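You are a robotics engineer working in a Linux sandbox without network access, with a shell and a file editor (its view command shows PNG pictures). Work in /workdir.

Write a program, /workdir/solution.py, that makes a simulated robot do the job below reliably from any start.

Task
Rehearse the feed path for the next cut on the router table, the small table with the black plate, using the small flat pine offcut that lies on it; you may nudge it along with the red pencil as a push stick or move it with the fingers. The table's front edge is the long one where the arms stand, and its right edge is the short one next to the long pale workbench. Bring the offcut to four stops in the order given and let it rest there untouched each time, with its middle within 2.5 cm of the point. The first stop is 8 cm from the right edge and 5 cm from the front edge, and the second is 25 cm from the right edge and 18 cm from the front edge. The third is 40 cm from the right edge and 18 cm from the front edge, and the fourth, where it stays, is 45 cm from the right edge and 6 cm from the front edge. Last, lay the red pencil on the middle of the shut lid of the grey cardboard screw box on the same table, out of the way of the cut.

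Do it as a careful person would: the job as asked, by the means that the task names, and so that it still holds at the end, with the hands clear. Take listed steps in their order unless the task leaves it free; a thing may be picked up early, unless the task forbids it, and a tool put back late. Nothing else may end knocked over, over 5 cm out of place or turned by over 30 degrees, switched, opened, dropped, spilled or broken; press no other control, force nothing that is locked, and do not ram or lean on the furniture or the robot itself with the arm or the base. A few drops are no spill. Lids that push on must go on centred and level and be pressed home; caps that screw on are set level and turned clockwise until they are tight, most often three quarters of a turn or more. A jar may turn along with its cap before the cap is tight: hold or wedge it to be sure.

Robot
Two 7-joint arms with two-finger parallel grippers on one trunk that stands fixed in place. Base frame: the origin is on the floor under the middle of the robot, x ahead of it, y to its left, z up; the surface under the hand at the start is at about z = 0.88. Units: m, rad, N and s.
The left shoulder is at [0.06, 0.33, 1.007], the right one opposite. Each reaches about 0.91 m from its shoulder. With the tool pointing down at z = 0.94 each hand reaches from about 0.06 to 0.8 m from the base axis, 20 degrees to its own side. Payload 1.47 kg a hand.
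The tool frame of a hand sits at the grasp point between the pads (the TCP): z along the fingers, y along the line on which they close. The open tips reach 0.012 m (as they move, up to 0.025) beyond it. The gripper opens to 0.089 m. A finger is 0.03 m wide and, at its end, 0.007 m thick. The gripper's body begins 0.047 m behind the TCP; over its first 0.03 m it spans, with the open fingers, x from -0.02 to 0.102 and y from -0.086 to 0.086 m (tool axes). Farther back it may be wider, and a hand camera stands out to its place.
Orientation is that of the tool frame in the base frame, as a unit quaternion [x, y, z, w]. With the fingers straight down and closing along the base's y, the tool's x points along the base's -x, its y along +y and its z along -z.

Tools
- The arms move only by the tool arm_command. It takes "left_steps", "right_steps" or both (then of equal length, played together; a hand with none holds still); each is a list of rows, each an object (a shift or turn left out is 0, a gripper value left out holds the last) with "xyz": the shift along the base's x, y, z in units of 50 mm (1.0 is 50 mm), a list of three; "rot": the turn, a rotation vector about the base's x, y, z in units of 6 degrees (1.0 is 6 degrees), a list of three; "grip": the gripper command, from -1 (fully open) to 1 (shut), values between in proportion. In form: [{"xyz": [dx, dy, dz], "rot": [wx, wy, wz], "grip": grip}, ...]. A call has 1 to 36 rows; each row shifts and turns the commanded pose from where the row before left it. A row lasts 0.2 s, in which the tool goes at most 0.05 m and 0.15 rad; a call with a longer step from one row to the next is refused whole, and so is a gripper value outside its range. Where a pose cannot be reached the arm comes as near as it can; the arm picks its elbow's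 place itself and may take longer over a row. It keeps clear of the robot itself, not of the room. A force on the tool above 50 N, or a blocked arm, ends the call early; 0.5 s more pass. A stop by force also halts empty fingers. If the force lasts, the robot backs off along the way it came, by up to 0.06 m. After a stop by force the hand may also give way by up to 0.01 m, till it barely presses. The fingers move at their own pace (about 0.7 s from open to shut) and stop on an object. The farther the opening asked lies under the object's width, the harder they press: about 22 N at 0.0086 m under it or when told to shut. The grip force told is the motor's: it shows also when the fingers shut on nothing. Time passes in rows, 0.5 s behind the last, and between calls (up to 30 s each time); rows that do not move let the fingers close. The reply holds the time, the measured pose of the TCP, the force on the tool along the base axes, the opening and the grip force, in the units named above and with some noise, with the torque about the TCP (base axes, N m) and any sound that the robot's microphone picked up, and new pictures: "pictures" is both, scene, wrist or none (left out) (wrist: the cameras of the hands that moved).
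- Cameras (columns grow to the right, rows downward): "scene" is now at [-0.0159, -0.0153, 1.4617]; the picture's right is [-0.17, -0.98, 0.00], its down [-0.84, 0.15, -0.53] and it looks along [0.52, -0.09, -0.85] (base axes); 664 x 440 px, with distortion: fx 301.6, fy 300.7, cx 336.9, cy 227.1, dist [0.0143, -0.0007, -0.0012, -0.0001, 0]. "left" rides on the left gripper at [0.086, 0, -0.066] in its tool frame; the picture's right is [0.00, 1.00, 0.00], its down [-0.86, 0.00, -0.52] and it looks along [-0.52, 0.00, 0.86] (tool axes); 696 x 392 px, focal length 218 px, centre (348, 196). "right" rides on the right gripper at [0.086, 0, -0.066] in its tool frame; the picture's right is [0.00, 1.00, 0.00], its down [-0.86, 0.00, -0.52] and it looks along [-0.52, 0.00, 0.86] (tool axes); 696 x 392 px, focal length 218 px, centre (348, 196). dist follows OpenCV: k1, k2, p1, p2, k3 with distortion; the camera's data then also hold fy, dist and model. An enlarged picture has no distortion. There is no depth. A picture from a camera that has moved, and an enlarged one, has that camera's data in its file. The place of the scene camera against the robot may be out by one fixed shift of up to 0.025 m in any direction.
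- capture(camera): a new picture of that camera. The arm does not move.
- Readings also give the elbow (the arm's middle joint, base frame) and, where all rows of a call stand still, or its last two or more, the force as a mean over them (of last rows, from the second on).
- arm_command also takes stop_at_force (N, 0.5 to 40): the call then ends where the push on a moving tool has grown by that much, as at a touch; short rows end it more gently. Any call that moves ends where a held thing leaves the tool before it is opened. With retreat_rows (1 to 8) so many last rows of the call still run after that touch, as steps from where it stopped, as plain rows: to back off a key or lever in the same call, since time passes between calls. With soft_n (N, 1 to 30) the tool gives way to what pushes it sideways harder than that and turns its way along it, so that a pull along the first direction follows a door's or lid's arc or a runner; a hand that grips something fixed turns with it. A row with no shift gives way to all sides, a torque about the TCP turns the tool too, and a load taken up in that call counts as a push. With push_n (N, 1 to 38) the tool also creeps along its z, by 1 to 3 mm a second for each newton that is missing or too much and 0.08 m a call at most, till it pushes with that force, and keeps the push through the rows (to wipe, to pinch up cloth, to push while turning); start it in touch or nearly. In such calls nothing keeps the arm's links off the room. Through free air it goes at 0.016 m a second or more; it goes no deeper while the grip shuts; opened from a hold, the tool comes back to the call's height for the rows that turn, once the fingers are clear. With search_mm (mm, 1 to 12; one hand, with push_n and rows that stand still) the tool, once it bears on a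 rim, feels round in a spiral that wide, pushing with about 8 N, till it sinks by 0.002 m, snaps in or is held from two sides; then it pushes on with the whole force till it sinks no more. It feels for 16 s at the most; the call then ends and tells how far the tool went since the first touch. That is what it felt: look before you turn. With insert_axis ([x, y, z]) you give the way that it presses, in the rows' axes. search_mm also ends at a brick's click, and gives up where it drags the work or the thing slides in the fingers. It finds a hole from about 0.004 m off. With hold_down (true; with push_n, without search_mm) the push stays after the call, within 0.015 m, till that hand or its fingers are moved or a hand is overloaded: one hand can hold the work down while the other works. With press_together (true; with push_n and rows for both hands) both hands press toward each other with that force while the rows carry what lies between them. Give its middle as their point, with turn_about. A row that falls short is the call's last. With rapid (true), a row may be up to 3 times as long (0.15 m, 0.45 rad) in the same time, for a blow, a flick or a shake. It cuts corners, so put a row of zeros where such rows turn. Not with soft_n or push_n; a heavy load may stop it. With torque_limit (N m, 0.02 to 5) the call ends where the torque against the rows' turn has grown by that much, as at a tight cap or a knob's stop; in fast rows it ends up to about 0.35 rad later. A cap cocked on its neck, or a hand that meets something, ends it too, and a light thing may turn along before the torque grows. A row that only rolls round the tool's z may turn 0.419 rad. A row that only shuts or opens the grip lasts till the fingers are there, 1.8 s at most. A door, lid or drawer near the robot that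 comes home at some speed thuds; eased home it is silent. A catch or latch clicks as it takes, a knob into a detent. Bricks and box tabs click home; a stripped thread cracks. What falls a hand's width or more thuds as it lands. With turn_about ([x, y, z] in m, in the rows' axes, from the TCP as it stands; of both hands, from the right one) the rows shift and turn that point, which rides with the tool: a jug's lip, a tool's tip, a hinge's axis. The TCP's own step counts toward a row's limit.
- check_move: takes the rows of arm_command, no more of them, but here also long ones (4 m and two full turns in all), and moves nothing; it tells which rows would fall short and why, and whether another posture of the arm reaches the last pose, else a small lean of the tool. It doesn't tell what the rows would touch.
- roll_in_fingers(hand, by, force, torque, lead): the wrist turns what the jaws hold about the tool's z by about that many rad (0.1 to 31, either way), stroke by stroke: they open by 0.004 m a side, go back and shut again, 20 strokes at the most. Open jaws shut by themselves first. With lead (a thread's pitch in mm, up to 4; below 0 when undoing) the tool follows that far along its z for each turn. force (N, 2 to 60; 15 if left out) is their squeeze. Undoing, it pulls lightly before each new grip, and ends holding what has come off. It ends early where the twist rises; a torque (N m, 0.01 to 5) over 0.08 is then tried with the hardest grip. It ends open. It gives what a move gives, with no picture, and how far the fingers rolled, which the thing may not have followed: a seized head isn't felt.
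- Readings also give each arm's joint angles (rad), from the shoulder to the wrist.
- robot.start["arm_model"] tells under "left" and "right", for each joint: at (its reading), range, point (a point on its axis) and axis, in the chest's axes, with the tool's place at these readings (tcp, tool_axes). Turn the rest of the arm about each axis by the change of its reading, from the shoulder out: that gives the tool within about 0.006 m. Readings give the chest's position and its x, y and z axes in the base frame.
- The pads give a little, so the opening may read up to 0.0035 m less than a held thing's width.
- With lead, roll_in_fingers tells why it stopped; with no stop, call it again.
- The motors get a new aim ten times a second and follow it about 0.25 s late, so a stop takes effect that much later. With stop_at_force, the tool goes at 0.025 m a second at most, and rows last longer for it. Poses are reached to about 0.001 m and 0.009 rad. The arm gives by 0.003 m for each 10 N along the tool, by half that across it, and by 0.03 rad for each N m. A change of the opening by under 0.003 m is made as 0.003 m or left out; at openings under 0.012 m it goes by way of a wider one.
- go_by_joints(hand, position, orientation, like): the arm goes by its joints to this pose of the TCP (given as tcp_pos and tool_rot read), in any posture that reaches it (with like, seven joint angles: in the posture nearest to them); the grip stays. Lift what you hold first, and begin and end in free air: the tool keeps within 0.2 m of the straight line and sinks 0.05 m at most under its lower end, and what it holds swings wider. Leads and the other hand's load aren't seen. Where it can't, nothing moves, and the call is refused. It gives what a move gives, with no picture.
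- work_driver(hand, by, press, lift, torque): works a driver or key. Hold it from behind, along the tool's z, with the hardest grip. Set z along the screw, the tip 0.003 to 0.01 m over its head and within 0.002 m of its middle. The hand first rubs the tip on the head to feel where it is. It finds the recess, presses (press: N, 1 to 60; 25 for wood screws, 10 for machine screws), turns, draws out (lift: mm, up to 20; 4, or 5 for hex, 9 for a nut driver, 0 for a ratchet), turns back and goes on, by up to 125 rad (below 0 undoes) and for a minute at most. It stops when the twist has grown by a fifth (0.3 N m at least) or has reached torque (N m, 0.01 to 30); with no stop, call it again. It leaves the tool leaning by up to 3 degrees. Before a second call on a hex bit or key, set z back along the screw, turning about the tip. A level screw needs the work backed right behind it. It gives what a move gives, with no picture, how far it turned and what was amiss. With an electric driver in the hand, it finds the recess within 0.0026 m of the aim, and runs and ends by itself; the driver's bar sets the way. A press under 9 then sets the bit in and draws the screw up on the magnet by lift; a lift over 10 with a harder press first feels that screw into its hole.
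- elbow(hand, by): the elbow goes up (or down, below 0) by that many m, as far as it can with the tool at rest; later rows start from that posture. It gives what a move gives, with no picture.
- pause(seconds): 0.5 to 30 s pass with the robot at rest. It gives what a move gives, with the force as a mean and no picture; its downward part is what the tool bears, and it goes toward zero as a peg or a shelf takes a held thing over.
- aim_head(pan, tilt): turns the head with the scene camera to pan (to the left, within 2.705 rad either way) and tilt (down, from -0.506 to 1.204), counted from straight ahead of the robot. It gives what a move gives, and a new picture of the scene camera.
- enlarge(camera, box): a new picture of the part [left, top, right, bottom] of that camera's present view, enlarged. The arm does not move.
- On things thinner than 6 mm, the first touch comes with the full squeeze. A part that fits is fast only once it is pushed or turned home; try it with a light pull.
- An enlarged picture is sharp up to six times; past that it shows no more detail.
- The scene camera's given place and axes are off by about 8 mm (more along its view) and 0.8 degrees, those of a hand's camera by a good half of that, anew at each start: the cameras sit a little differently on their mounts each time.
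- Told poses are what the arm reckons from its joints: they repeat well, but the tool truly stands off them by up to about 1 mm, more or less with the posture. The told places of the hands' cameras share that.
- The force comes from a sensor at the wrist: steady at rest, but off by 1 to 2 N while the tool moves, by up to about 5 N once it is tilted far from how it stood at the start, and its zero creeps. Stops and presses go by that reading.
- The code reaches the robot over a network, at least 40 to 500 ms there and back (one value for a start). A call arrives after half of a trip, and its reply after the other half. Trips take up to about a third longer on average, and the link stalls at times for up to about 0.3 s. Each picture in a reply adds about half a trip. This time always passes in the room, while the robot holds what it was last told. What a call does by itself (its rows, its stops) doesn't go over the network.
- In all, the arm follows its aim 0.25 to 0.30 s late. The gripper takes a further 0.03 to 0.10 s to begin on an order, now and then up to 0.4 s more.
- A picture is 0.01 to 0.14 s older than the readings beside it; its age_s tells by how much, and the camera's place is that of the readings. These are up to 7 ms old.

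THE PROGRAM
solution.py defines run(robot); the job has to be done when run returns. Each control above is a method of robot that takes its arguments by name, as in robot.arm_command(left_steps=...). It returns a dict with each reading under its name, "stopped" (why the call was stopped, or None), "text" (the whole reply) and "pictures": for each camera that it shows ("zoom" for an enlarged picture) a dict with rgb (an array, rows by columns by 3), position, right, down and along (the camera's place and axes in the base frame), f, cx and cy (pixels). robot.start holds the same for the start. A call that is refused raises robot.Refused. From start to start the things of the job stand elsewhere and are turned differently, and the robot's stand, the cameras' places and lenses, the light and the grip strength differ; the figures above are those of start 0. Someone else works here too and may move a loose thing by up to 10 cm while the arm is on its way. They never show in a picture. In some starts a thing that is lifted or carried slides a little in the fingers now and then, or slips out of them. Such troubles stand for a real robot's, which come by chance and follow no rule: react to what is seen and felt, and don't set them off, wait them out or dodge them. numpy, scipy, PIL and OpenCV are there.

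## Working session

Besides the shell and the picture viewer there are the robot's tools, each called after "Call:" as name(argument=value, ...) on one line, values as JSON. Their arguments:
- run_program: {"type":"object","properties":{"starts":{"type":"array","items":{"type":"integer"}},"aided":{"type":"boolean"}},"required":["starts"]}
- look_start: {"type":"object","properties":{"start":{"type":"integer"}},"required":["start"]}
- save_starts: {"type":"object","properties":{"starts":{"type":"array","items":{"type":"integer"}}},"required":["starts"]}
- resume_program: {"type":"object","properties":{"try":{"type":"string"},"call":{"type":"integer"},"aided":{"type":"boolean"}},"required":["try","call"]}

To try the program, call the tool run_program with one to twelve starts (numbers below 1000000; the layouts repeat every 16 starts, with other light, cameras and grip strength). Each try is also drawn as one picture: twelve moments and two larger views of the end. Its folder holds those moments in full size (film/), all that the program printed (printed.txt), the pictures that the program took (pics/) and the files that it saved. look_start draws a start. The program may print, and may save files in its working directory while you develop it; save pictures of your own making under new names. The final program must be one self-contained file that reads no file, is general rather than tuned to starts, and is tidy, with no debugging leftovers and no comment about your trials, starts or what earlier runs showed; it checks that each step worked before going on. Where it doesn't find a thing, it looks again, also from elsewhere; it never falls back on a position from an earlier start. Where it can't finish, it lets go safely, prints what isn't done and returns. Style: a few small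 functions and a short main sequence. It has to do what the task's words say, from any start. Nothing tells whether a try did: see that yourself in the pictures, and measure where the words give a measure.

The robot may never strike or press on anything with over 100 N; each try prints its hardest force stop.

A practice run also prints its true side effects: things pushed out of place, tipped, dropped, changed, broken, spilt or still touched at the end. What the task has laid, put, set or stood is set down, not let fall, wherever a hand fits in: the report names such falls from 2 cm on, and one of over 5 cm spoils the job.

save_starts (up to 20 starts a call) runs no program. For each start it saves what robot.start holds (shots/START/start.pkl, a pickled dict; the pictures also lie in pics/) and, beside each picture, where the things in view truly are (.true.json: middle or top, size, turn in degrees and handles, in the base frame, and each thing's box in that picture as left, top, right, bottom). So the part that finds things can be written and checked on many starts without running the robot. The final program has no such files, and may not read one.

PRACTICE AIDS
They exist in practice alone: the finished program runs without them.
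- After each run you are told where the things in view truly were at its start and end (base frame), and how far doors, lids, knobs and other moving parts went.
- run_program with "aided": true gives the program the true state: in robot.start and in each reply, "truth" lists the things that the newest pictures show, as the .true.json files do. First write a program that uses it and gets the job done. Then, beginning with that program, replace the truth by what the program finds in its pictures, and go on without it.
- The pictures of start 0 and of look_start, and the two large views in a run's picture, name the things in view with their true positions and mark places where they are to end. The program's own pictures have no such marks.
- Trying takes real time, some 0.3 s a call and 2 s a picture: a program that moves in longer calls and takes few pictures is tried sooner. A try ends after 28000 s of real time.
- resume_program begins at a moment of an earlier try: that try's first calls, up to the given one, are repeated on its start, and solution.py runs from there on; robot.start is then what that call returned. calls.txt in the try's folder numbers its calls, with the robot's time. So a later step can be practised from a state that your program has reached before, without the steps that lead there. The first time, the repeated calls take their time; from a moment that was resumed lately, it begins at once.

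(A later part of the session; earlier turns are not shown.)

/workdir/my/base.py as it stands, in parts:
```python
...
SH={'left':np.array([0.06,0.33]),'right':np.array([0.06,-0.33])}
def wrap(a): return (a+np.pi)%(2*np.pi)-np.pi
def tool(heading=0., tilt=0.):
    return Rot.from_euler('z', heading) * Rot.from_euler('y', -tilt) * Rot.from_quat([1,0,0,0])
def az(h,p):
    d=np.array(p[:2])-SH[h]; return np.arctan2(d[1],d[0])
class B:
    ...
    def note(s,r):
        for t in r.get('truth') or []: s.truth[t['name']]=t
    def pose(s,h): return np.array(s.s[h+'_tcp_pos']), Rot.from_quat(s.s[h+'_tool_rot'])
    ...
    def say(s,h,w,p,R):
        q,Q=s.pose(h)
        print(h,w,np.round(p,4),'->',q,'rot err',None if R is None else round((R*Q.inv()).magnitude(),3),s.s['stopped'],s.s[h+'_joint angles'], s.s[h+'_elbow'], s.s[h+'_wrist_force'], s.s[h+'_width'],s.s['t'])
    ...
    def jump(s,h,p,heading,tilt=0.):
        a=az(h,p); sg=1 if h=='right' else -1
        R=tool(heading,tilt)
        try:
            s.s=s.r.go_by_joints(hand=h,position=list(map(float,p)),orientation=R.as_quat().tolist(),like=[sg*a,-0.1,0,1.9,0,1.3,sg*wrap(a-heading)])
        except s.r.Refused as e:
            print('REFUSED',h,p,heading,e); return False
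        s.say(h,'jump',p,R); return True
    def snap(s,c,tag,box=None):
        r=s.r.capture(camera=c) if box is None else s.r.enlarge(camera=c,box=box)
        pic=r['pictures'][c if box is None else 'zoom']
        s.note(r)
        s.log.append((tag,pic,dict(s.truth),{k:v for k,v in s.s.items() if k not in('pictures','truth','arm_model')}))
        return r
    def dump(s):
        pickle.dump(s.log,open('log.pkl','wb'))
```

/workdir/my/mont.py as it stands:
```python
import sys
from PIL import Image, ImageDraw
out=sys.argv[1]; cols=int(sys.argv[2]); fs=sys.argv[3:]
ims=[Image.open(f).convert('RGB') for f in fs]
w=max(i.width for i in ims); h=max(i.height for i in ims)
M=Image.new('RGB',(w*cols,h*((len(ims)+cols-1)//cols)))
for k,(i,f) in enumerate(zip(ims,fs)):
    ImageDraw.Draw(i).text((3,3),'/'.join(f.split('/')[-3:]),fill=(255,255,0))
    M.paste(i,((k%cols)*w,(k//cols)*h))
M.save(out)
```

Call:
run_program(starts=[0], aided=true)

```text
start 0: the program ran to its end; ended at 97 s after 58 calls; force stops 0; side effects: none; picture: runs/004_start0/film.png
truly, at the start (base frame, m): pine scrap middle [0.24, -0.205, 0.889], turned -83.0 degrees; router table front edge top [0.25, 0.0, 0.88], turned -90.0 degrees; black insert plate top [0.4, 0.0, 0.88], turned -90.0 degrees; router table top top [0.4, 0.0, 0.88], turned -90.0 degrees; pencil middle [0.341, -0.337, 0.884], turned -178.0 degrees; screw box lid middle [0.601, -0.289, 0.945], turned to -0.0 degrees (shut 0.0, open 150.0); front left middle plate screw middle [0.338, 0.049, 0.873], slid to -0.0 (shut 0.0, open 0.008); front right middle plate screw middle [0.337, -0.047, 0.873], slid to -0.0 (shut 0.0, open 0.008); front left corner plate screw middle [0.338, 0.145, 0.873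], slid to -0.0 (shut 0.0, open 0.008); cream driver bit middle [0.557, 0.133, 0.909], turned to -0.0 degrees (shut 0.0, open 360.0); front right corner plate screw middle [0.337, -0.143, 0.873], slid to -0.0 (shut 0.0, open 0.008); cream driver trigger middle [0.61, 0.185, 0.911], slid to -0.0 (shut 0.0, open 0.008); screw box middle [0.592, -0.288, 0.912], turned -96.0 degrees; cream driver direction switch middle [0.631, 0.174, 0.907], slid to -0.004 (shut -0.004, open 0.004); impact driver middle [0.633, 0.198, 0.915], turned -85.0 degrees; thick pine board middle [0.39, -0.66, 0.897], turned -87.0 degrees
truly, at the end (base frame, m): pine scrap middle [0.24, -0.205, 0.889], turned -83.0 degrees; router table front edge top [0.25, 0.0, 0.88], turned -90.0 degrees; black insert plate top [0.4, 0.0, 0.88], turned -90.0 degrees; router table top top [0.4, 0.0, 0.88], turned -90.0 degrees; pencil middle [0.341, -0.337, 0.884], turned -178.0 degrees; screw box lid middle [0.601, -0.289, 0.945], turned to -0.0 degrees (shut 0.0, open 150.0); front right middle plate screw middle [0.337, -0.047, 0.873], slid to -0.0 (shut 0.0, open 0.008); front right corner plate screw middle [0.337, -0.143, 0.873], slid to -0.0 (shut 0.0, open 0.008); front left middle plate screw middle [0.338, 0.049, 0.873], slid to -0.0 (shut 0.0, open 0.008); right side plate screw middle [0.45, -0.143, 0.873], slid to -0.0 (shut 0.0, open 0.008); front left corner plate screw middle [0.338, 0.145, 0.873], slid to -0.0 (shut 0.0, open 0.008); cream driver bit middle [0.557, 0.133, 0.909], turned to -0.0 degrees (shut 0.0, open 360.0); five amp hour battery middle [0.616, 0.31, 0.917], turned -85.0 degrees; screw box middle [0.592, -0.288, 0.912], turned -96.0 degrees; cream driver trigger middle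 [0.61, 0.185, 0.911], slid to -0.0 (shut 0.0, open 0.008); cream driver direction switch middle [0.631, 0.174, 0.907], slid to -0.004 (shut -0.004, open 0.004)
truly, parts that move: screw box lid turns from 0 (shut) to 150 (open) degrees: -0 at the start, -0 to -0 on the way, -0 at the end; front left middle plate screw slides from 0 (shut) to 8 (open) mm: -0 at the start, -0 to -0 on the way, -0 at the end; front right middle plate screw slides from 0 (shut) to 8 (open) mm: -0 at the start, -0 to -0 on the way, -0 at the end; front left corner plate screw slides from 0 (shut) to 8 (open) mm: -0 at the start, -0 to -0 on the way, -0 at the end; cream driver bit turns from 0 (shut) to 360 (open) degrees: -0 at the start, -0 to -0 on the way, -0 at the end; front right corner plate screw slides from 0 (shut) to 8 (open) mm: -0 at the start, -0 to -0 on the way, -0 at the end; cream driver trigger slides from 0 (shut) to 8 (open) mm: -0 at the start, -0 to -0 on the way, -0 at the end; cream driver direction switch slides from -4 (shut) to 4 (open) mm: -4 at the start, -4 to -4 on the way, -4 at the end
 [0.1, -0.1, -0.1] 0.036 70.7
right go [ 0.27  -0.05   0.915] -> [ 0.2701 -0.05    0.9147] rot err 0.007 None [0.696, -0.349, 0.225, 2.541, 0.086, 0.942, 0.36] [0.0121, -0.3539, 1.2999] [-0.3, 0.0, 0.0] 0.022 72.3
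right go [ 0.27  -0.05   0.885] -> [ 0.2702 -0.0499  0.9054] rot err 0.007 stopped in row 7 (right hand): the force on the tool changed by as much as was asked; the commanded pose now lies on the row's line, as far along as the tool got [0.695, -0.332, 0.229, 2.555, 0.086, 0.913, 0.36] [0.0161, -0.3511, 1.301] [0.1, -0.5, 0.2] 0.022 76.1
grip 0.5 0.022 [0.2702, -0.0498, 0.9054] [-0.3, -0.2, -0.1]
right go [ 0.27  -0.05   0.915] -> [ 0.2699 -0.0502  0.9145] rot err 0.006 None [0.696, -0.351, 0.218, 2.543, 0.098, 0.942, 0.346] [0.012, -0.355, 1.3] [-0.2, -0.3, -0.4] 0.022 78.5
right go [ 0.27  -0.05   0.915] -> [ 0.27   -0.0502  0.9156] rot err 0.006 None [0.695, -0.346, 0.223, 2.534, 0.091, 0.953, 0.353] [0.0131, -0.354, 1.3] [-0.2, -0.2, 0.0] 0.008 80.2
right go [ 0.27  -0.05   0.885] -> [ 0.2705 -0.05    0.9049] rot err 0.005 stopped in row 8 (right hand): the force on the tool changed by as much as was asked; the commanded pose now lies on the row's line, as far along as the tool got [0.693, -0.328, 0.227, 2.552, 0.091, 0.916, 0.354] [0.0171, -0.3501, 1.3013] [-0.1, -0.5, 0.4] 0.008 84.3
grip 0.8 0.008 [0.2705, -0.0499, 0.9049] [-0.2, -0.4, 0.1]
right go [ 0.27  -0.05   0.915] -> [ 0.2695 -0.0499  0.9157] rot err 0.009 None [0.696, -0.36, 0.225, 2.548, 0.094, 0.937, 0.353] [0.0101, -0.356, 1.2991] [-0.2, -0.8, -0.1] 0.008 86.8
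right go [ 0.27  -0.05   0.915] -> [ 0.2698 -0.0499  0.9143] rot err 0.003 None [0.693, -0.346, 0.225, 2.538, 0.093, 0.948, 0.353] [0.0129, -0.3541, 1.3] [0.1, -0.5, -0.2] 0.0 88.5
right go [ 0.27  -0.05   0.885] -> [ 0.2701 -0.0504  0.9041] rot err 0.006 stopped in row 7 (right hand): the force on the tool changed by as much as was asked; the commanded pose now lies on the row's line, as far along as the tool got [0.691, -0.33, 0.229, 2.555, 0.093, 0.915, 0.353] [0.0171, -0.3501, 1.301] [-0.2, -0.2, 0.0] 0.0 92.2
grip 1 0.0 [0.2701, -0.0503, 0.9041] [0.0, -0.1, 0.2]
right go [ 0.27  -0.05   0.915] -> [ 0.2698 -0.0508  0.9153] rot err 0.003 None [0.691, -0.349, 0.227, 2.538, 0.094, 0.953, 0.351] [0.0119, -0.3541, 1.3] [-0.2, -0.3, -0.2] 0.0 94.8
right go [ 0.27 -0.05  1.05] -> [ 0.2707 -0.0495  1.0499] rot err 0.002 None [0.677, -0.45, 0.202, 2.225, 0.089, 1.356, 0.34] [-0.0102, -0.3731, 1.293] [0.3, -0.2, -0.4] 0.0 96.9
```

```bash
cd /workdir; R=runs/004_start0; ls $R $R/pics; grep -E "jump|^grip|REFUS" $R/printed.txt | cut -c1-250; python3 my/mont.py my/m.png 2 $(ls $R/pics/*.png | grep -v 000_)
```

```text
runs/004_start0:
calls.txt
film
film.png
log.pkl
pics
printed.txt
solution.py

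runs/004_start0/pics:
000_left.json
000_left.png
000_right.json
000_right.png
000_scene.json
000_scene.png
004_scene.json
004_scene.png
005_scene.json
005_scene.png
007_right.json
007_right.png
009_right.json
009_right.png
012_right.json
012_right.png
015_right.json
015_right.png
017_right.json
017_right.png
018_scene.json
018_scene.png
071_right.json
071_right.png
left jump [0.36 0.45 1.18] -> [0.36   0.45   1.1803] rot err 0.005 None [-0.358, -0.438, -0.016, 1.843, -0.005, 1.742, 0.03] [-0.0122, 0.3041, 1.295] [0.0, 0.0, -0.1] 0.0888 3.7
right jump [ 0.36 -0.45  1.18] -> [ 0.3603 -0.4501  1.1799] rot err 0.003 None [-0.391, -0.44, 0.005, 1.847, 0.005, 1.737, 0.012] [-0.011, -0.3001, 1.2942] [0.2, -0.1, -0.2] 0.0888 7.7
right jump [ 0.42 -0.12  1.2 ] -> [ 0.4199 -0.1197  1.2002] rot err 0.005 None [0.492, -0.112, 0.035, 1.487, 0.0, 1.765, 0.529] [0.0759, -0.3189, 1.304] [0.2, -0.3, -0.1] 0.0888 12.2
right jump [ 0.3  -0.12  1.2 ] -> [ 0.2998 -0.1206  1.1997] rot err 0.001 None [0.857, -0.675, 0.059, 2.056, -0.274, 1.51, 0.89] [-0.036, -0.435, 1.2692] [0.3, -0.2, -0.1] 0.0888 14.4
right jump [ 0.42 -0.2   1.2 ] -> [ 0.4201 -0.2003  1.1998] rot err 0.005 None [0.382, -0.223, -0.028, 1.599, -0.009, 1.768, -1.215] [0.0481, -0.336, 1.304] [-0.2, -0.2, 0.2] 0.0888 18.3
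right jump [ 0.4  -0.12  1.2 ] -> [ 0.4006 -0.1197  1.1998] rot err 0.004 None [-0.068, 0.332, 0.684, 1.004, 0.108, 2.288, -2.454] [0.1957, -0.306, 1.2709] [-0.3, -0.2, -0.1] 0.0888 21.3
right jump [ 0.56 -0.29  1.07] -> [ 0.5603 -0.2898  1.0702] rot err 0.004 None [-0.009, 0.082, 0.094, 1.649, -0.007, 1.414, -1.484] [0.1361, -0.326, 1.2949] [0.0, 0.3, -0.4] 0.0888 24.0
right jump [ 0.27 -0.05  1.  ] -> [ 0.2699 -0.0498  1.0003] rot err 0.004 None [0.719, -0.438, 0.18, 2.36, 0.082, 1.211, 0.354] [-0.004, -0.374, 1.2941] [0.0, -0.2, 0.1] 0.0888 28.1
grip -1 0.0888 [0.2702, -0.0502, 0.892] [-0.6, 0.0, 0.2]
grip -0.75 0.078 [0.2702, -0.0493, 0.8962] [-0.2, -0.2, 0.6]
grip -0.5 0.0668 [0.2701, -0.0498, 0.8992] [-0.3, -0.4, 0.1]
grip -0.1 0.0488 [0.2701, -0.0496, 0.903] [-0.2, -0.3, 0.0]
grip 0.2 0.036 [0.2703, -0.0496, 0.9044] [-0.6, -0.5, 0.2]
grip 0.5 0.022 [0.2702, -0.0498, 0.9054] [-0.3, -0.2, -0.1]
grip 0.8 0.008 [0.2705, -0.0499, 0.9049] [-0.2, -0.4, 0.1]
grip 1 0.0 [0.2701, -0.0503, 0.9041] [0.0, -0.1, 0.2]
```

View /workdir/my/m.png

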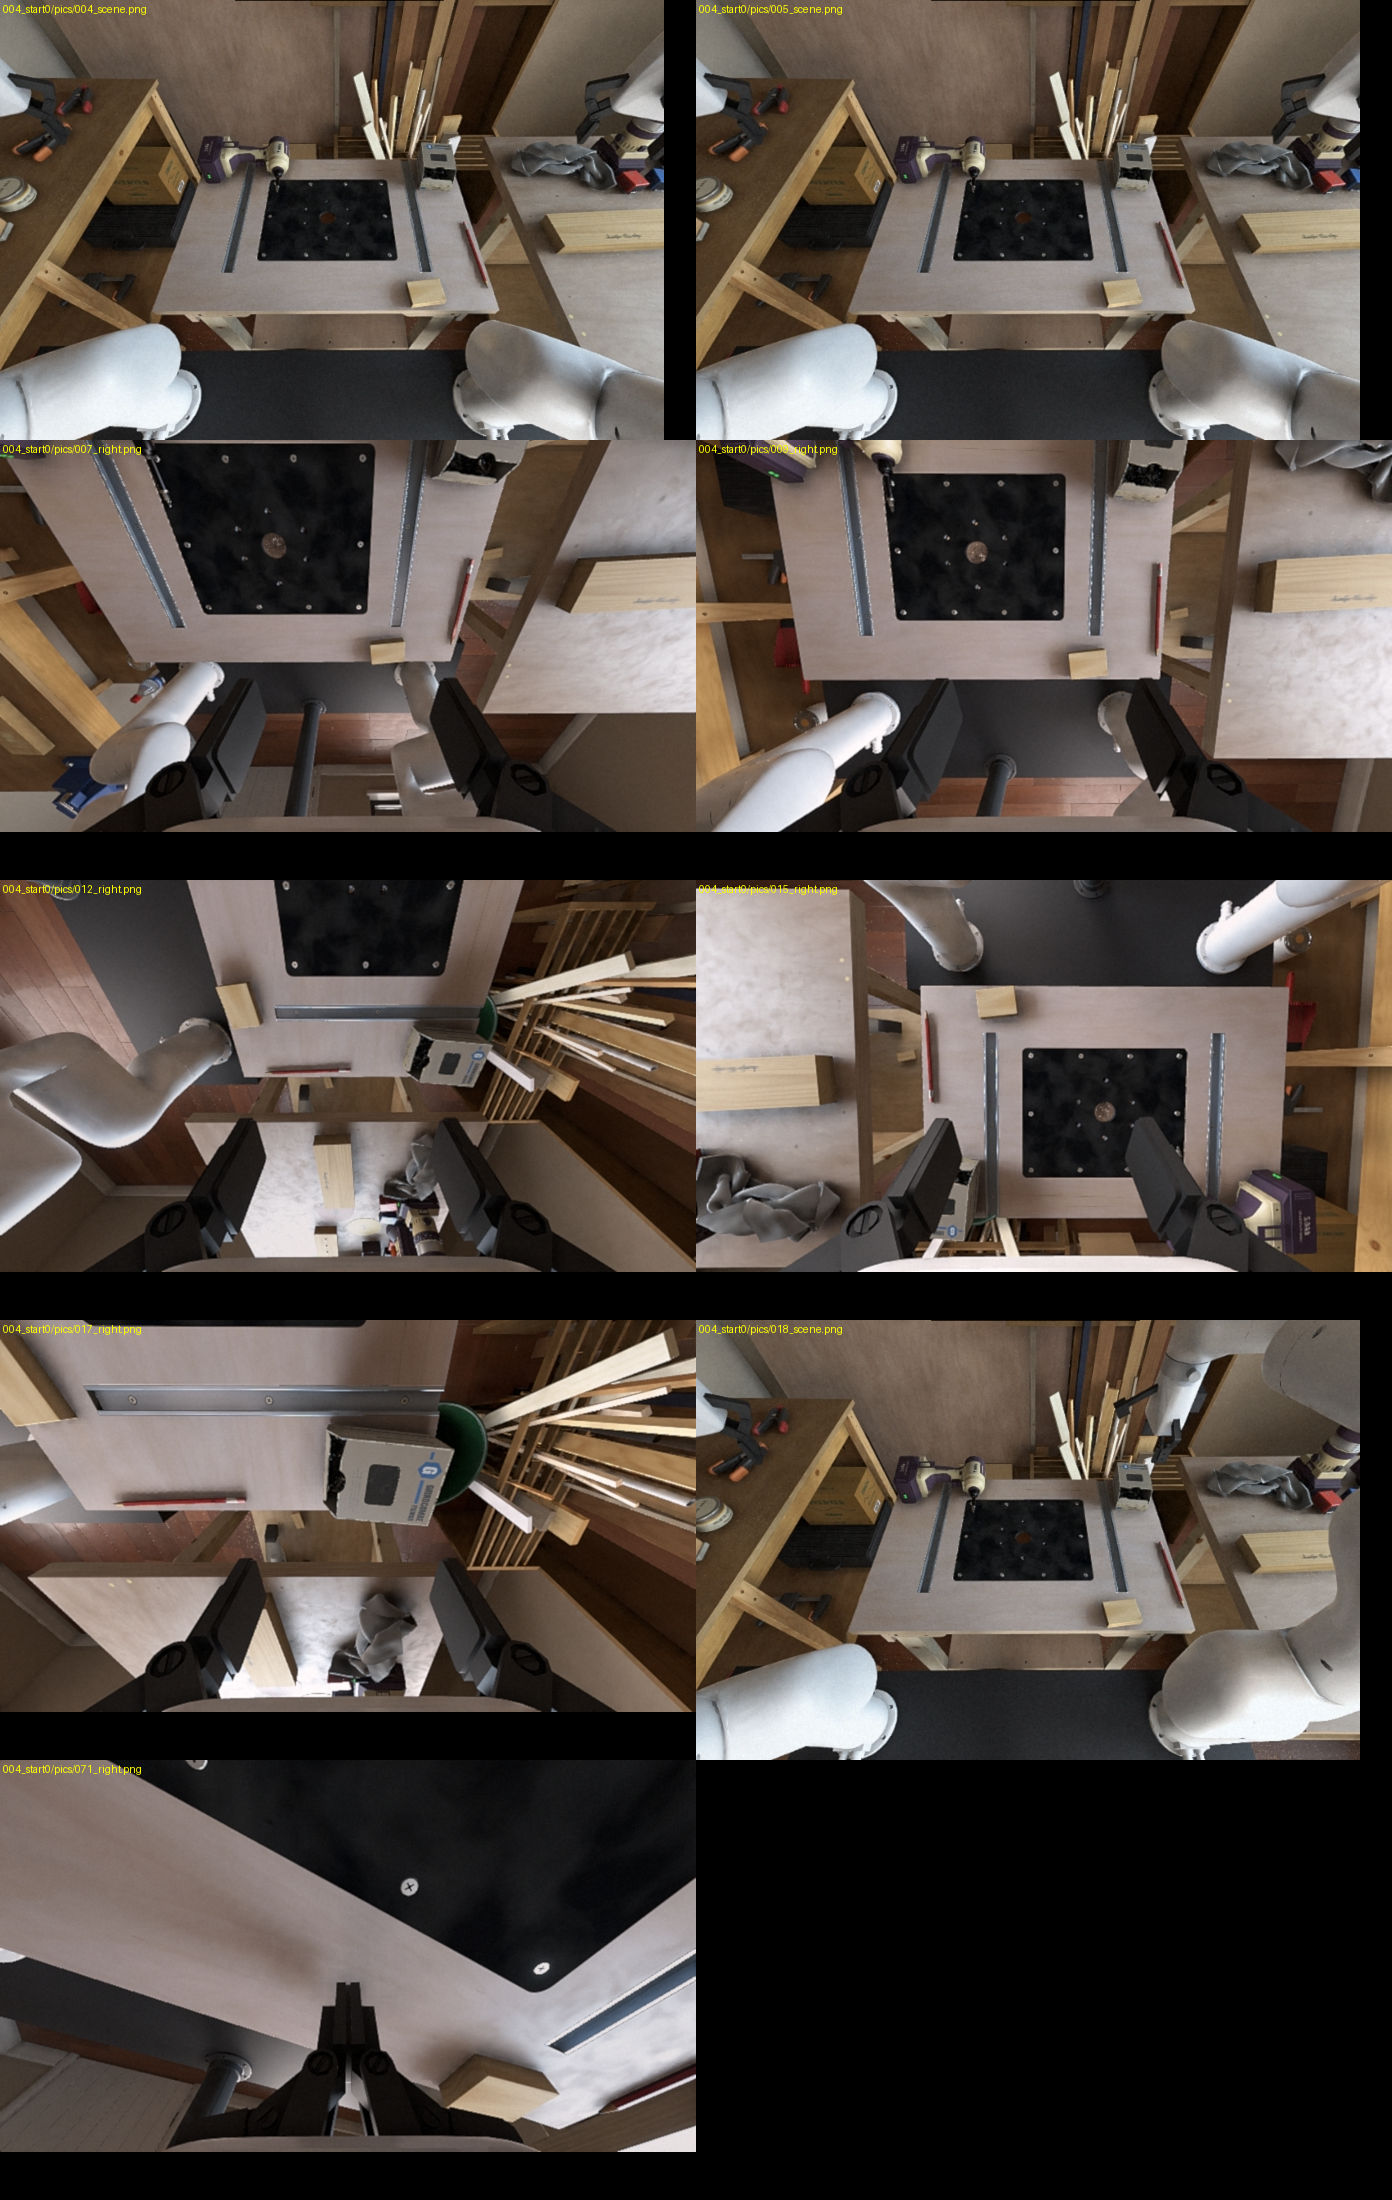

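```bash
cd /workdir; cat my/base.py > solution.py; cat >> solution.py <<'E'
Z=0.88
class C(B):
    hand='right'
    def heading(s):
        x=s.pose(s.hand)[1].apply([1,0,0]); return np.arctan2(x[1],x[0])
    def move(s,p,heading=None,step=0.04,width=None,force=None,hold=0):
        h=s.hand; p0,R0=s.pose(h); h0=s.heading(); p=np.array(p,float)
        if heading is None: heading=h0
        turn=az(h,p)-az(h,p0)+wrap(heading-az(h,p))-wrap(h0-az(h,p0))
        n=int(max(1,np.ceil(np.linalg.norm(p-p0)/step),np.ceil(abs(turn)/0.13)))
        Rs=[R0]+[tool(h0+turn*k/n) for k in range(1,n+1)]
        rows=[{'xyz':((p-p0)/n/0.05).tolist(),'rot':(np.degrees((b*a.inv()).as_rotvec())/6).tolist()} for a,b in zip(Rs,Rs[1:])]
        if width is not None: rows[0]['grip']=1-2*width/0.089
        kw={'stop_at_force':force} if force else {}
        for i in range(0,n,36):
            s.s=s.r.arm_command(**{h+'_steps':rows[i:i+36]},**kw)
            if s.s['stopped']: break
        s.say(h,'move',p,tool(heading)); return s.s['stopped']
    def grip(s,w):
        s.s=s.r.arm_command(**{s.hand+'_steps':[{'grip':1-2*w/0.089}]})
        print('grip',w,s.s[s.hand+'_width'],s.s[s.hand+'_grip_force'],s.s[s.hand+'_wrist_force'],s.s['stopped'],s.s['t'])
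        return s.s[s.hand+'_width']
    def thing(s,n):
        t=s.truth[n]; return np.array(t['centre'][:2]),np.radians(t.get('yaw',0))
    def park(s):
        h=s.hand; p,_=s.pose(h)
        if p[2]<1.04:
            d=p[:2]-SH[h]; r=np.linalg.norm(d)
            s.move([*(SH[h]+d*min(1,0.6/r)),1.06])
        sg=1 if h=='left' else -1
        s.jump(h,[0.36,0.45*sg,1.18],0.4*sg)
def pick(b,name,op):
    for k in range(4):
        c,yaw=b.thing(name)
        hd=min([yaw,yaw+np.pi],key=lambda a:abs(wrap(a-az(b.hand,c)))+(3*np.cos(a) if c[0]>b.org[0]+0.25 else 0)+10*(abs(wrap(a-az(b.hand,c)))>2.8))
        if b.pose(b.hand)[0][2]>1.1: b.jump(b.hand,[*(c-0.05*np.array([np.cos(az(b.hand,c)),np.sin(az(b.hand,c))])),1.06],hd)
        b.move([*c,Z+0.11],hd,width=0.089)
        b.snap(b.hand,name+' hover')
        if np.linalg.norm(b.thing(name)[0]-c)>0.005: print('MOVED at hover',name); continue
        b.move([*c,Z+0.055],hd,width=op)
        b.snap(b.hand,name+' low')
        if np.linalg.norm(b.thing(name)[0]-c)>0.005: print('MOVED at low',name); b.move([*c,Z+0.11]); continue
        b.move([*c,Z+0.026],hd,step=0.005,force=5)
        w=b.grip(0)
        if w<0.003: b.move([*c,Z+0.11],width=op); b.snap(b.hand,name+' miss'); continue
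        st=b.move([*c,Z+0.04],hd,step=0.01)
        b.snap(b.hand,name+' held')
        return hd
def put(b,name,p,z,hd,op):
    b.move([*p,z+0.022],hd,step=0.003,force=3)
    b.grip(op)
    b.move([*p,z+0.06],hd)
    q=np.array(p)
    if z>0.9: q=q-0.03*np.array([np.cos(az(b.hand,p)),np.sin(az(b.hand,p))])
    b.move([*q,z+0.11],hd,width=0.089)
    b.snap(b.hand,name+' put'); print(name,'at',b.truth[name],'goal',p)
def run(robot):
    b=C(robot)
    b.hand='left'; b.park(); b.hand='right'; b.park()
    b.s=r=robot.aim_head(pan=0.0,tilt=0.95); b.note(r); b.log.append(('scene',r['pictures']['scene'],dict(b.truth),{}))
    t=b.truth['router table top']['top']; org=b.org=np.array([t[0]-0.19,t[1]-0.35])
    b.jump('right',[*(org+[0.12,0.2]),1.18],0.0,0.3); b.snap('right','survey0')
    b.jump('right',[*(org+[0.2,0.12]),1.18],np.pi/2); b.snap('right','survey1')
    b.jump('right',[*(org+[0.13,0.2]),1.15],2.9,0.3); b.snap('right','survey2')
    stops=[org+s for s in ([0.05,0.08],[0.18,0.25],[0.18,0.40],[0.06,0.45])]
    c,yaw=b.thing('pencil')
    pts=c+np.linspace(-0.086,0.086,20)[:,None]*[np.cos(yaw),np.sin(yaw)]
    if min(np.linalg.norm(pts-s,axis=1).min() for s in stops)<0.07:
        pick(b,'pencil',0.04)
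        spot=org+[0.21,0.11] if np.linalg.norm(b.thing('pine scrap')[0]-(org+[0.21,0.2]))>0.08 else org+[0.055,0.26]
        b.move([*spot,Z+0.04],np.pi/2,step=0.02)
        put(b,'pencil',spot,Z,np.pi/2,0.03)
    for s in stops:
        hand='right' if np.linalg.norm(b.thing('pine scrap')[0]-SH['right'])<0.66 else 'left'
        if hand!=b.hand: b.park(); b.hand=hand
        for k in range(3):
            pick(b,'pine scrap',0.078)
            hd=az(b.hand,s)+np.clip(wrap(b.heading()-az(b.hand,s)),-1.5,1.5)
            if not b.move([*s,Z+0.04],hd,step=0.02): break
            print(b.s['text']); b.move([*b.pose(b.hand)[0][:2],Z+0.11],width=0.089); b.snap(b.hand,'lost')
        put(b,'pine scrap',s,Z,hd,0.078)
    lid=b.thing('screw box lid')[0]; hd=np.radians(84)
    b.move([*(lid-[0.07,0]),1.05],hd); b.snap('right','lid')
    for k in range(3):
        pick(b,'pencil',0.04)
        st=lid-[0.11,0]
        if not (b.move([*st,Z+0.04],hd,step=0.02) or b.move([*st,0.985],hd,step=0.02) or b.move([*lid,0.985],hd,step=0.02)): break
        print(b.s['text']); b.move([*b.pose(b.hand)[0][:2],Z+0.11],width=0.089); b.snap(b.hand,'lost')
    b.snap('right','lid held')
    put(b,'pencil',lid,0.945,hd,0.03)
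    b.park()
    b.snap('scene','end')
    b.dump()
E
cp solution.py my/aided1.py
```

```text
(no output)
```

Call:
run_program(starts=[1,12], aided=true)

```text
start 1: the program ran to its end; ended at 136 s after 101 calls; force stops 0; side effects: none; picture: runs/005_start1/film.png
truly, at the start (base frame, m): pine scrap middle [0.433, -0.013, 0.889], turned 84.0 degrees; router table front edge top [0.25, 0.05, 0.88], turned -90.0 degrees; black insert plate top [0.4, 0.05, 0.88], turned -90.0 degrees; router table top top [0.4, 0.05, 0.88], turned -90.0 degrees; pencil middle [0.296, -0.225, 0.884], turned -24.0 degrees; screw box lid middle [0.601, -0.239, 0.945], turned to -0.0 degrees (shut 0.0, open 150.0); front left middle plate screw middle [0.338, 0.099, 0.873], slid to -0.0 (shut 0.0, open 0.008); front right middle plate screw middle [0.337, 0.003, 0.873], slid to -0.0 (shut 0.0, open 0.008); front left corner plate screw middle [0.338, 0.195, 0.873], slid to -0.0 (shut 0.0, open 0.008); cream driver bit middle [0.557, 0.183, 0.909], turned to -0.0 degrees (shut 0.0, open 360.0); front right corner plate screw middle [0.337, -0.093, 0.873], slid to -0.0 (shut 0.0, open 0.008); cream driver trigger middle [0.61, 0.235, 0.911], slid to -0.0 (shut 0.0, open 0.008); cream driver direction switch middle [0.631, 0.224, 0.907], slid to -0.004 (shut -0.004, open 0.004); screw box middle [0.592, -0.238, 0.912], turned -96.0 degrees; impact driver middle [0.633, 0.248, 0.915], turned -85.0 degrees; five amp hour battery middle [0.616, 0.36, 0.917], turned -85.0 degrees
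truly, at the end (base frame, m): pine scrap middle [0.27, 0.149, 0.889], turned 84.0 degrees; router table front edge top [0.25, 0.05, 0.88], turned -90.0 degrees; black insert plate top [0.4, 0.05, 0.88], turned -90.0 degrees; router table top top [0.4, 0.05, 0.88], turned -90.0 degrees; pencil middle [0.599, -0.239, 0.95], turned 84.0 degrees; screw box lid middle [0.601, -0.239, 0.945], turned to -0.0 degrees (shut 0.0, open 150.0); thick pine board middle [0.39, -0.61, 0.897], turned -87.0 degrees; five amp hour battery middle [0.616, 0.36, 0.917], turned -85.0 degrees; grey rag middle [0.617, -0.567, 0.908], its own corners [[0.582, -0.505, 0.885], [0.681, -0.577, 0.887], [0.522, -0.68, 0.915], [0.654, -0.543, 0.944]], 20% lying open; front left corner plate screw middle [0.338, 0.195, 0.873], slid to -0.0 (shut 0.0, open 0.008); screw box middle [0.592, -0.238, 0.912], turned -96.0 degrees; cream driver trigger middle [0.61, 0.235, 0.911], slid to -0.0 (shut 0.0, open 0.008); cream driver bit middle [0.557, 0.183, 0.909], turned to -0.0 degrees (shut 0.0, open 360.0); router speed dial middle [0.636, -0.71, 0.97], turned to 120.0 degrees (shut 0.0, open 240.0); trim router middle [0.637, -0.75, 1.024], turned 180.0 degrees; impact driver middle [0.633, 0.248, 0.915], turned -85.0 degrees
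truly, parts that move: screw box lid turns from 0 (shut) to 150 (open) degrees: -0 at the start, -0 to -0 on the way, -0 at the end; front left middle plate screw slides from 0 (shut) to 8 (open) mm: -0 at the start, -0 to -0 on the way, -0 at the end; front right middle plate screw slides from 0 (shut) to 8 (open) mm: -0 at the start, -0 to -0 on the way, -0 at the end; front left corner plate screw slides from 0 (shut) to 8 (open) mm: -0 at the start, -0 to -0 on the way, -0 at the end; cream driver bit turns from 0 (shut) to 360 (open) degrees: -0 at the start, -0 to -0 on the way, -0 at the end; front right corner plate screw slides from 0 (shut) to 8 (open) mm: -0 at the start, -0 to -0 on the way, -0 at the end; cream driver trigger slides from 0 (shut) to 8 (open) mm: -0 at the start, -0 to -0 on the way, -0 at the end; cream driver direction switch slides from -4 (shut) to 4 (open) mm: -4 at the start, -4 to -4 on the way, -4 at the end
0.189  0.99 ] -> [ 0.4193 -0.1894  0.9899] rot err 0.004 None [0.637, -0.304, -0.236, 2.278, -0.082, 1.162, -1.126] [0.0361, -0.363, 1.3019] [-0.5, -0.5, -0.5] 0.0889 114.3
right move [ 0.42  -0.189  0.935] -> [ 0.4198 -0.189   0.9358] rot err 0.004 None [0.63, -0.25, -0.244, 2.388, -0.072, 0.995, -1.14] [0.0491, -0.354, 1.3039] [-0.3, -0.5, -0.2] 0.0403 116.4
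right move [ 0.42  -0.189  0.906] -> [ 0.4202 -0.1888  0.9049] rot err 0.003 None [0.628, -0.202, -0.25, 2.438, -0.065, 0.899, -1.147] [0.06, -0.3457, 1.3039] [-1.2, -0.1, 0.5] 0.0403 118.7
grip 0 0.0073 27.9 [-0.5, -0.2, 2.3] None 120.0
right move [ 0.42  -0.189  0.92 ] -> [ 0.4197 -0.1901  0.92  ] rot err 0.009 None [0.627, -0.222, -0.248, 2.409, -0.063, 0.956, -1.152] [0.0559, -0.349, 1.3041] [-0.4, -0.2, 0.0] 0.0073 121.2
right move [ 0.491 -0.239  0.92 ] -> [ 0.4921 -0.2386  0.9194] rot err 0.008 None [0.55, -0.045, -0.339, 2.234, -0.014, 0.942, -1.244] [0.1001, -0.3258, 1.302] [-0.6, -0.1, 0.3] 0.0073 123.3
right move [ 0.491 -0.239  0.985] -> [ 0.4903 -0.2384  0.9854] rot err 0.006 None [0.545, -0.113, -0.319, 2.105, -0.044, 1.147, -1.22] [0.0831, -0.3359, 1.304] [-0.8, -0.3, 0.0] 0.0073 124.9
right move [ 0.601 -0.239  0.985] -> [ 0.601  -0.2395  0.9855] rot err 0.007 None [0.466, 0.262, -0.344, 1.677, 0.098, 1.215, -1.367] [0.1779, -0.2901, 1.277] [-0.5, -0.2, 0.3] 0.0073 126.8
right move [ 0.601 -0.239  0.967] -> [ 0.6005 -0.2391  0.9723] rot err 0.006 stopped in row 7 (right hand): the force on the tool changed by as much as was asked; the commanded pose now lies on the row's line, as far along as the tool got [0.466, 0.278, -0.34, 1.691, 0.096, 1.196, -1.363] [0.1818, -0.288, 1.275] [-0.2, -0.3, 0.6] 0.0073 129.3
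grip 0.03 0.0301 0.1 [-0.3, -0.3, 0.0] None 130.4
right move [ 0.601 -0.239  1.005] -> [ 0.6007 -0.239   1.0044] rot err 0.003 None [0.457, 0.257, -0.337, 1.627, 0.093, 1.272, -1.361] [0.178, -0.291, 1.2778] [-1.1, -0.6, -0.5] 0.0301 131.4
right move [ 0.5714 -0.244   1.055 ] -> [ 0.5713 -0.2434  1.0543] rot err 0.007 None [0.473, 0.143, -0.33, 1.627, 0.044, 1.379, -1.333] [0.1492, -0.3038, 1.2899] [-0.3, -0.5, -0.4] 0.0889 132.6
pencil at {'name': 'pencil', 'centre': [0.599, -0.239, 0.95], 'size': [0.172, 0.008, 0.008], 'yaw': 84.0, 'tilt': 9, 'foot_top_z': [0.945, 0.954]} goal [ 0.601 -0.239]
right jump [ 0.36 -0.45  1.18] -> [ 0.359  -0.4505  1.1801] rot err 0.003 None [-0.396, -0.445, 0.009, 1.85, 0.005, 1.735, 0.016] [-0.013, -0.2989, 1.2939] [-0.6, -0.1, -0.1] 0.0889 135.4

start 12: the program ran to its end; ended at 157 s after 123 calls; force stops 0; side effects: none; picture: runs/005_start12/film.png
truly, at the start (base frame, m): pine scrap middle [0.545, 0.178, 0.889], turned 7.0 degrees; router table front edge top [0.3, 0.05, 0.88], turned -90.0 degrees; black insert plate top [0.45, 0.05, 0.88], turned -90.0 degrees; router table top top [0.45, 0.05, 0.88], turned -90.0 degrees; pencil middle [0.437, -0.202, 0.884], turned -171.0 degrees; screw box lid middle [0.651, -0.239, 0.945], turned to -0.0 degrees (shut 0.0, open 150.0); cream driver bit middle [0.607, 0.183, 0.909], turned to -0.0 degrees (shut 0.0, open 360.0); cream driver trigger middle [0.66, 0.235, 0.911], slid to -0.0 (shut 0.0, open 0.008); screw box middle [0.642, -0.238, 0.912], turned -96.0 degrees; impact driver middle [0.683, 0.248, 0.915], turned -85.0 degrees; five amp hour battery middle [0.666, 0.36, 0.917], turned -85.0 degrees
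truly, at the end (base frame, m): pine scrap middle [0.319, 0.151, 0.889], turned 37.0 degrees; router table front edge top [0.3, 0.05, 0.88], turned -90.0 degrees; black insert plate top [0.45, 0.05, 0.88], turned -90.0 degrees; router table top top [0.45, 0.05, 0.88], turned -90.0 degrees; pencil middle [0.651, -0.239, 0.95], turned -96.0 degrees; screw box lid middle [0.651, -0.239, 0.945], turned to -0.0 degrees (shut 0.0, open 150.0); thick pine board middle [0.44, -0.61, 0.897], turned -87.0 degrees; five amp hour battery middle [0.666, 0.361, 0.917], turned -85.0 degrees; grey rag middle [0.667, -0.567, 0.908], its own corners [[0.632, -0.505, 0.885], [0.731, -0.577, 0.887], [0.572, -0.68, 0.915], [0.704, -0.543, 0.944]], 20% lying open
truly, parts that move: screw box lid turns from 0 (shut) to 150 (open) degrees: -0 at the start, -0 to -0 on the way, -0 at the end; cream driver bit turns from 0 (shut) to 360 (open) degrees: -0 at the start, -0 to -0 on the way, 0 at the end; cream driver trigger slides from 0 (shut) to 8 (open) mm: -0 at the start, -0 to -0 on the way, -0 at the end; front right corner plate screw slides from 0 (shut) to 8 (open) mm: -0 at the start, -0 to -0 on the way, -0 at the end; right side plate screw slides from 0 (shut) to 8 (open) mm: -0 at the start, -0 to -0 on the way, -0 at the end; front right middle plate screw slides from 0 (shut) to 8 (open) mm: -0 at the start, -0 to -0 on the way, -0 at the end; front left middle plate screw slides from 0 (shut) to 8 (open) mm: -0 at the start, -0 to -0 on the way, -0 at the end; back right corner plate screw slides from 0 (shut) to 8 (open) mm: -0 at the start, -0 to -0 on the way, -0 at the end
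] 0.0888 134.8
right move [ 0.47  -0.188  0.99 ] -> [ 0.4693 -0.1879  0.99  ] rot err 0.009 None [0.283, -0.14, 0.051, 2.128, 0.002, 1.148, -1.234] [0.0701, -0.3241, 1.3041] [0.6, 0.3, 0.0] 0.0888 136.5
right move [ 0.47  -0.188  0.935] -> [ 0.4704 -0.188   0.935 ] rot err 0.008 None [0.281, -0.077, 0.049, 2.222, 0.01, 1.0, -1.251] [0.088, -0.3189, 1.3031] [0.6, 0.0, -0.1] 0.0396 138.3
right move [ 0.47  -0.188  0.906] -> [ 0.4699 -0.1874  0.9062] rot err 0.005 None [0.281, -0.045, 0.052, 2.278, 0.005, 0.904, -1.236] [0.0971, -0.3161, 1.3019] [0.1, 0.3, 0.4] 0.0396 140.4
grip 0 0.0076 27.3 [0.4, 0.1, 0.2] None 141.7
right move [ 0.47  -0.188  0.92 ] -> [ 0.4696 -0.1887  0.9197] rot err 0.005 None [0.279, -0.066, 0.051, 2.258, 0.007, 0.946, -1.239] [0.0912, -0.3182, 1.303] [0.5, 0.1, 0.4] 0.0076 142.7
right move [ 0.541 -0.239  0.92 ] -> [ 0.5413 -0.2391  0.9209] rot err 0.007 None [0.204, 0.115, -0.017, 2.039, -0.002, 0.99, -1.283] [0.1439, -0.3131, 1.2921] [0.3, 0.4, 0.2] 0.0068 144.6
right move [ 0.541 -0.239  0.985] -> [ 0.541  -0.239   0.9849] rot err 0.004 None [0.202, 0.056, -0.014, 1.923, -0.002, 1.162, -1.274] [0.127, -0.3169, 1.297] [0.4, 0.3, -0.2] 0.0068 146.1
right move [ 0.651 -0.239  0.985] -> [ 0.651  -0.239   0.9851] rot err 0.004 None [0.169, 0.436, -0.021, 1.408, 0.005, 1.297, -1.314] [0.2288, -0.302, 1.2499] [0.0, 0.4, 0.7] 0.0068 148.0
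right move [ 0.651 -0.239  0.967] -> [ 0.6508 -0.2383  0.9722] rot err 0.008 stopped in row 7 (right hand): the force on the tool changed by as much as was asked; the commanded pose now lies on the row's line, as far along as the tool got [0.166, 0.438, -0.016, 1.443, 0.012, 1.258, -1.326] [0.23, -0.3028, 1.25] [0.5, 0.2, 0.8] 0.0068 150.2
grip 0.03 0.03 0.1 [0.3, 0.2, 0.7] None 151.3
right move [ 0.651 -0.239  1.005] -> [ 0.6512 -0.2392  1.0058] rot err 0.007 None [0.162, 0.433, -0.016, 1.356, 0.01, 1.349, -1.318] [0.2281, -0.3029, 1.2511] [0.0, 0.7, 0.9] 0.03 152.3
right move [ 0.6213 -0.2436  1.055 ] -> [ 0.6207 -0.2441  1.0544] rot err 0.008 None [0.166, 0.319, -0.014, 1.382, -0.002, 1.44, -1.311] [0.2001, -0.3071, 1.269] [-0.1, 0.8, 0.3] 0.0888 153.5
pencil at {'name': 'pencil', 'centre': [0.651, -0.239, 0.95], 'size': [0.172, 0.008, 0.008], 'yaw': -96.0, 'tilt': 9, 'foot_top_z': [0.945, 0.954]} goal [ 0.651 -0.239]
right jump [ 0.36 -0.45  1.18] -> [ 0.3596 -0.4504  1.1803] rot err 0.007 None [-0.375, -0.443, -0.007, 1.848, 0.002, 1.735, 0.021] [-0.0129, -0.302, 1.2942] [0.4, 0.4, 0.5] 0.0888 156.3
```

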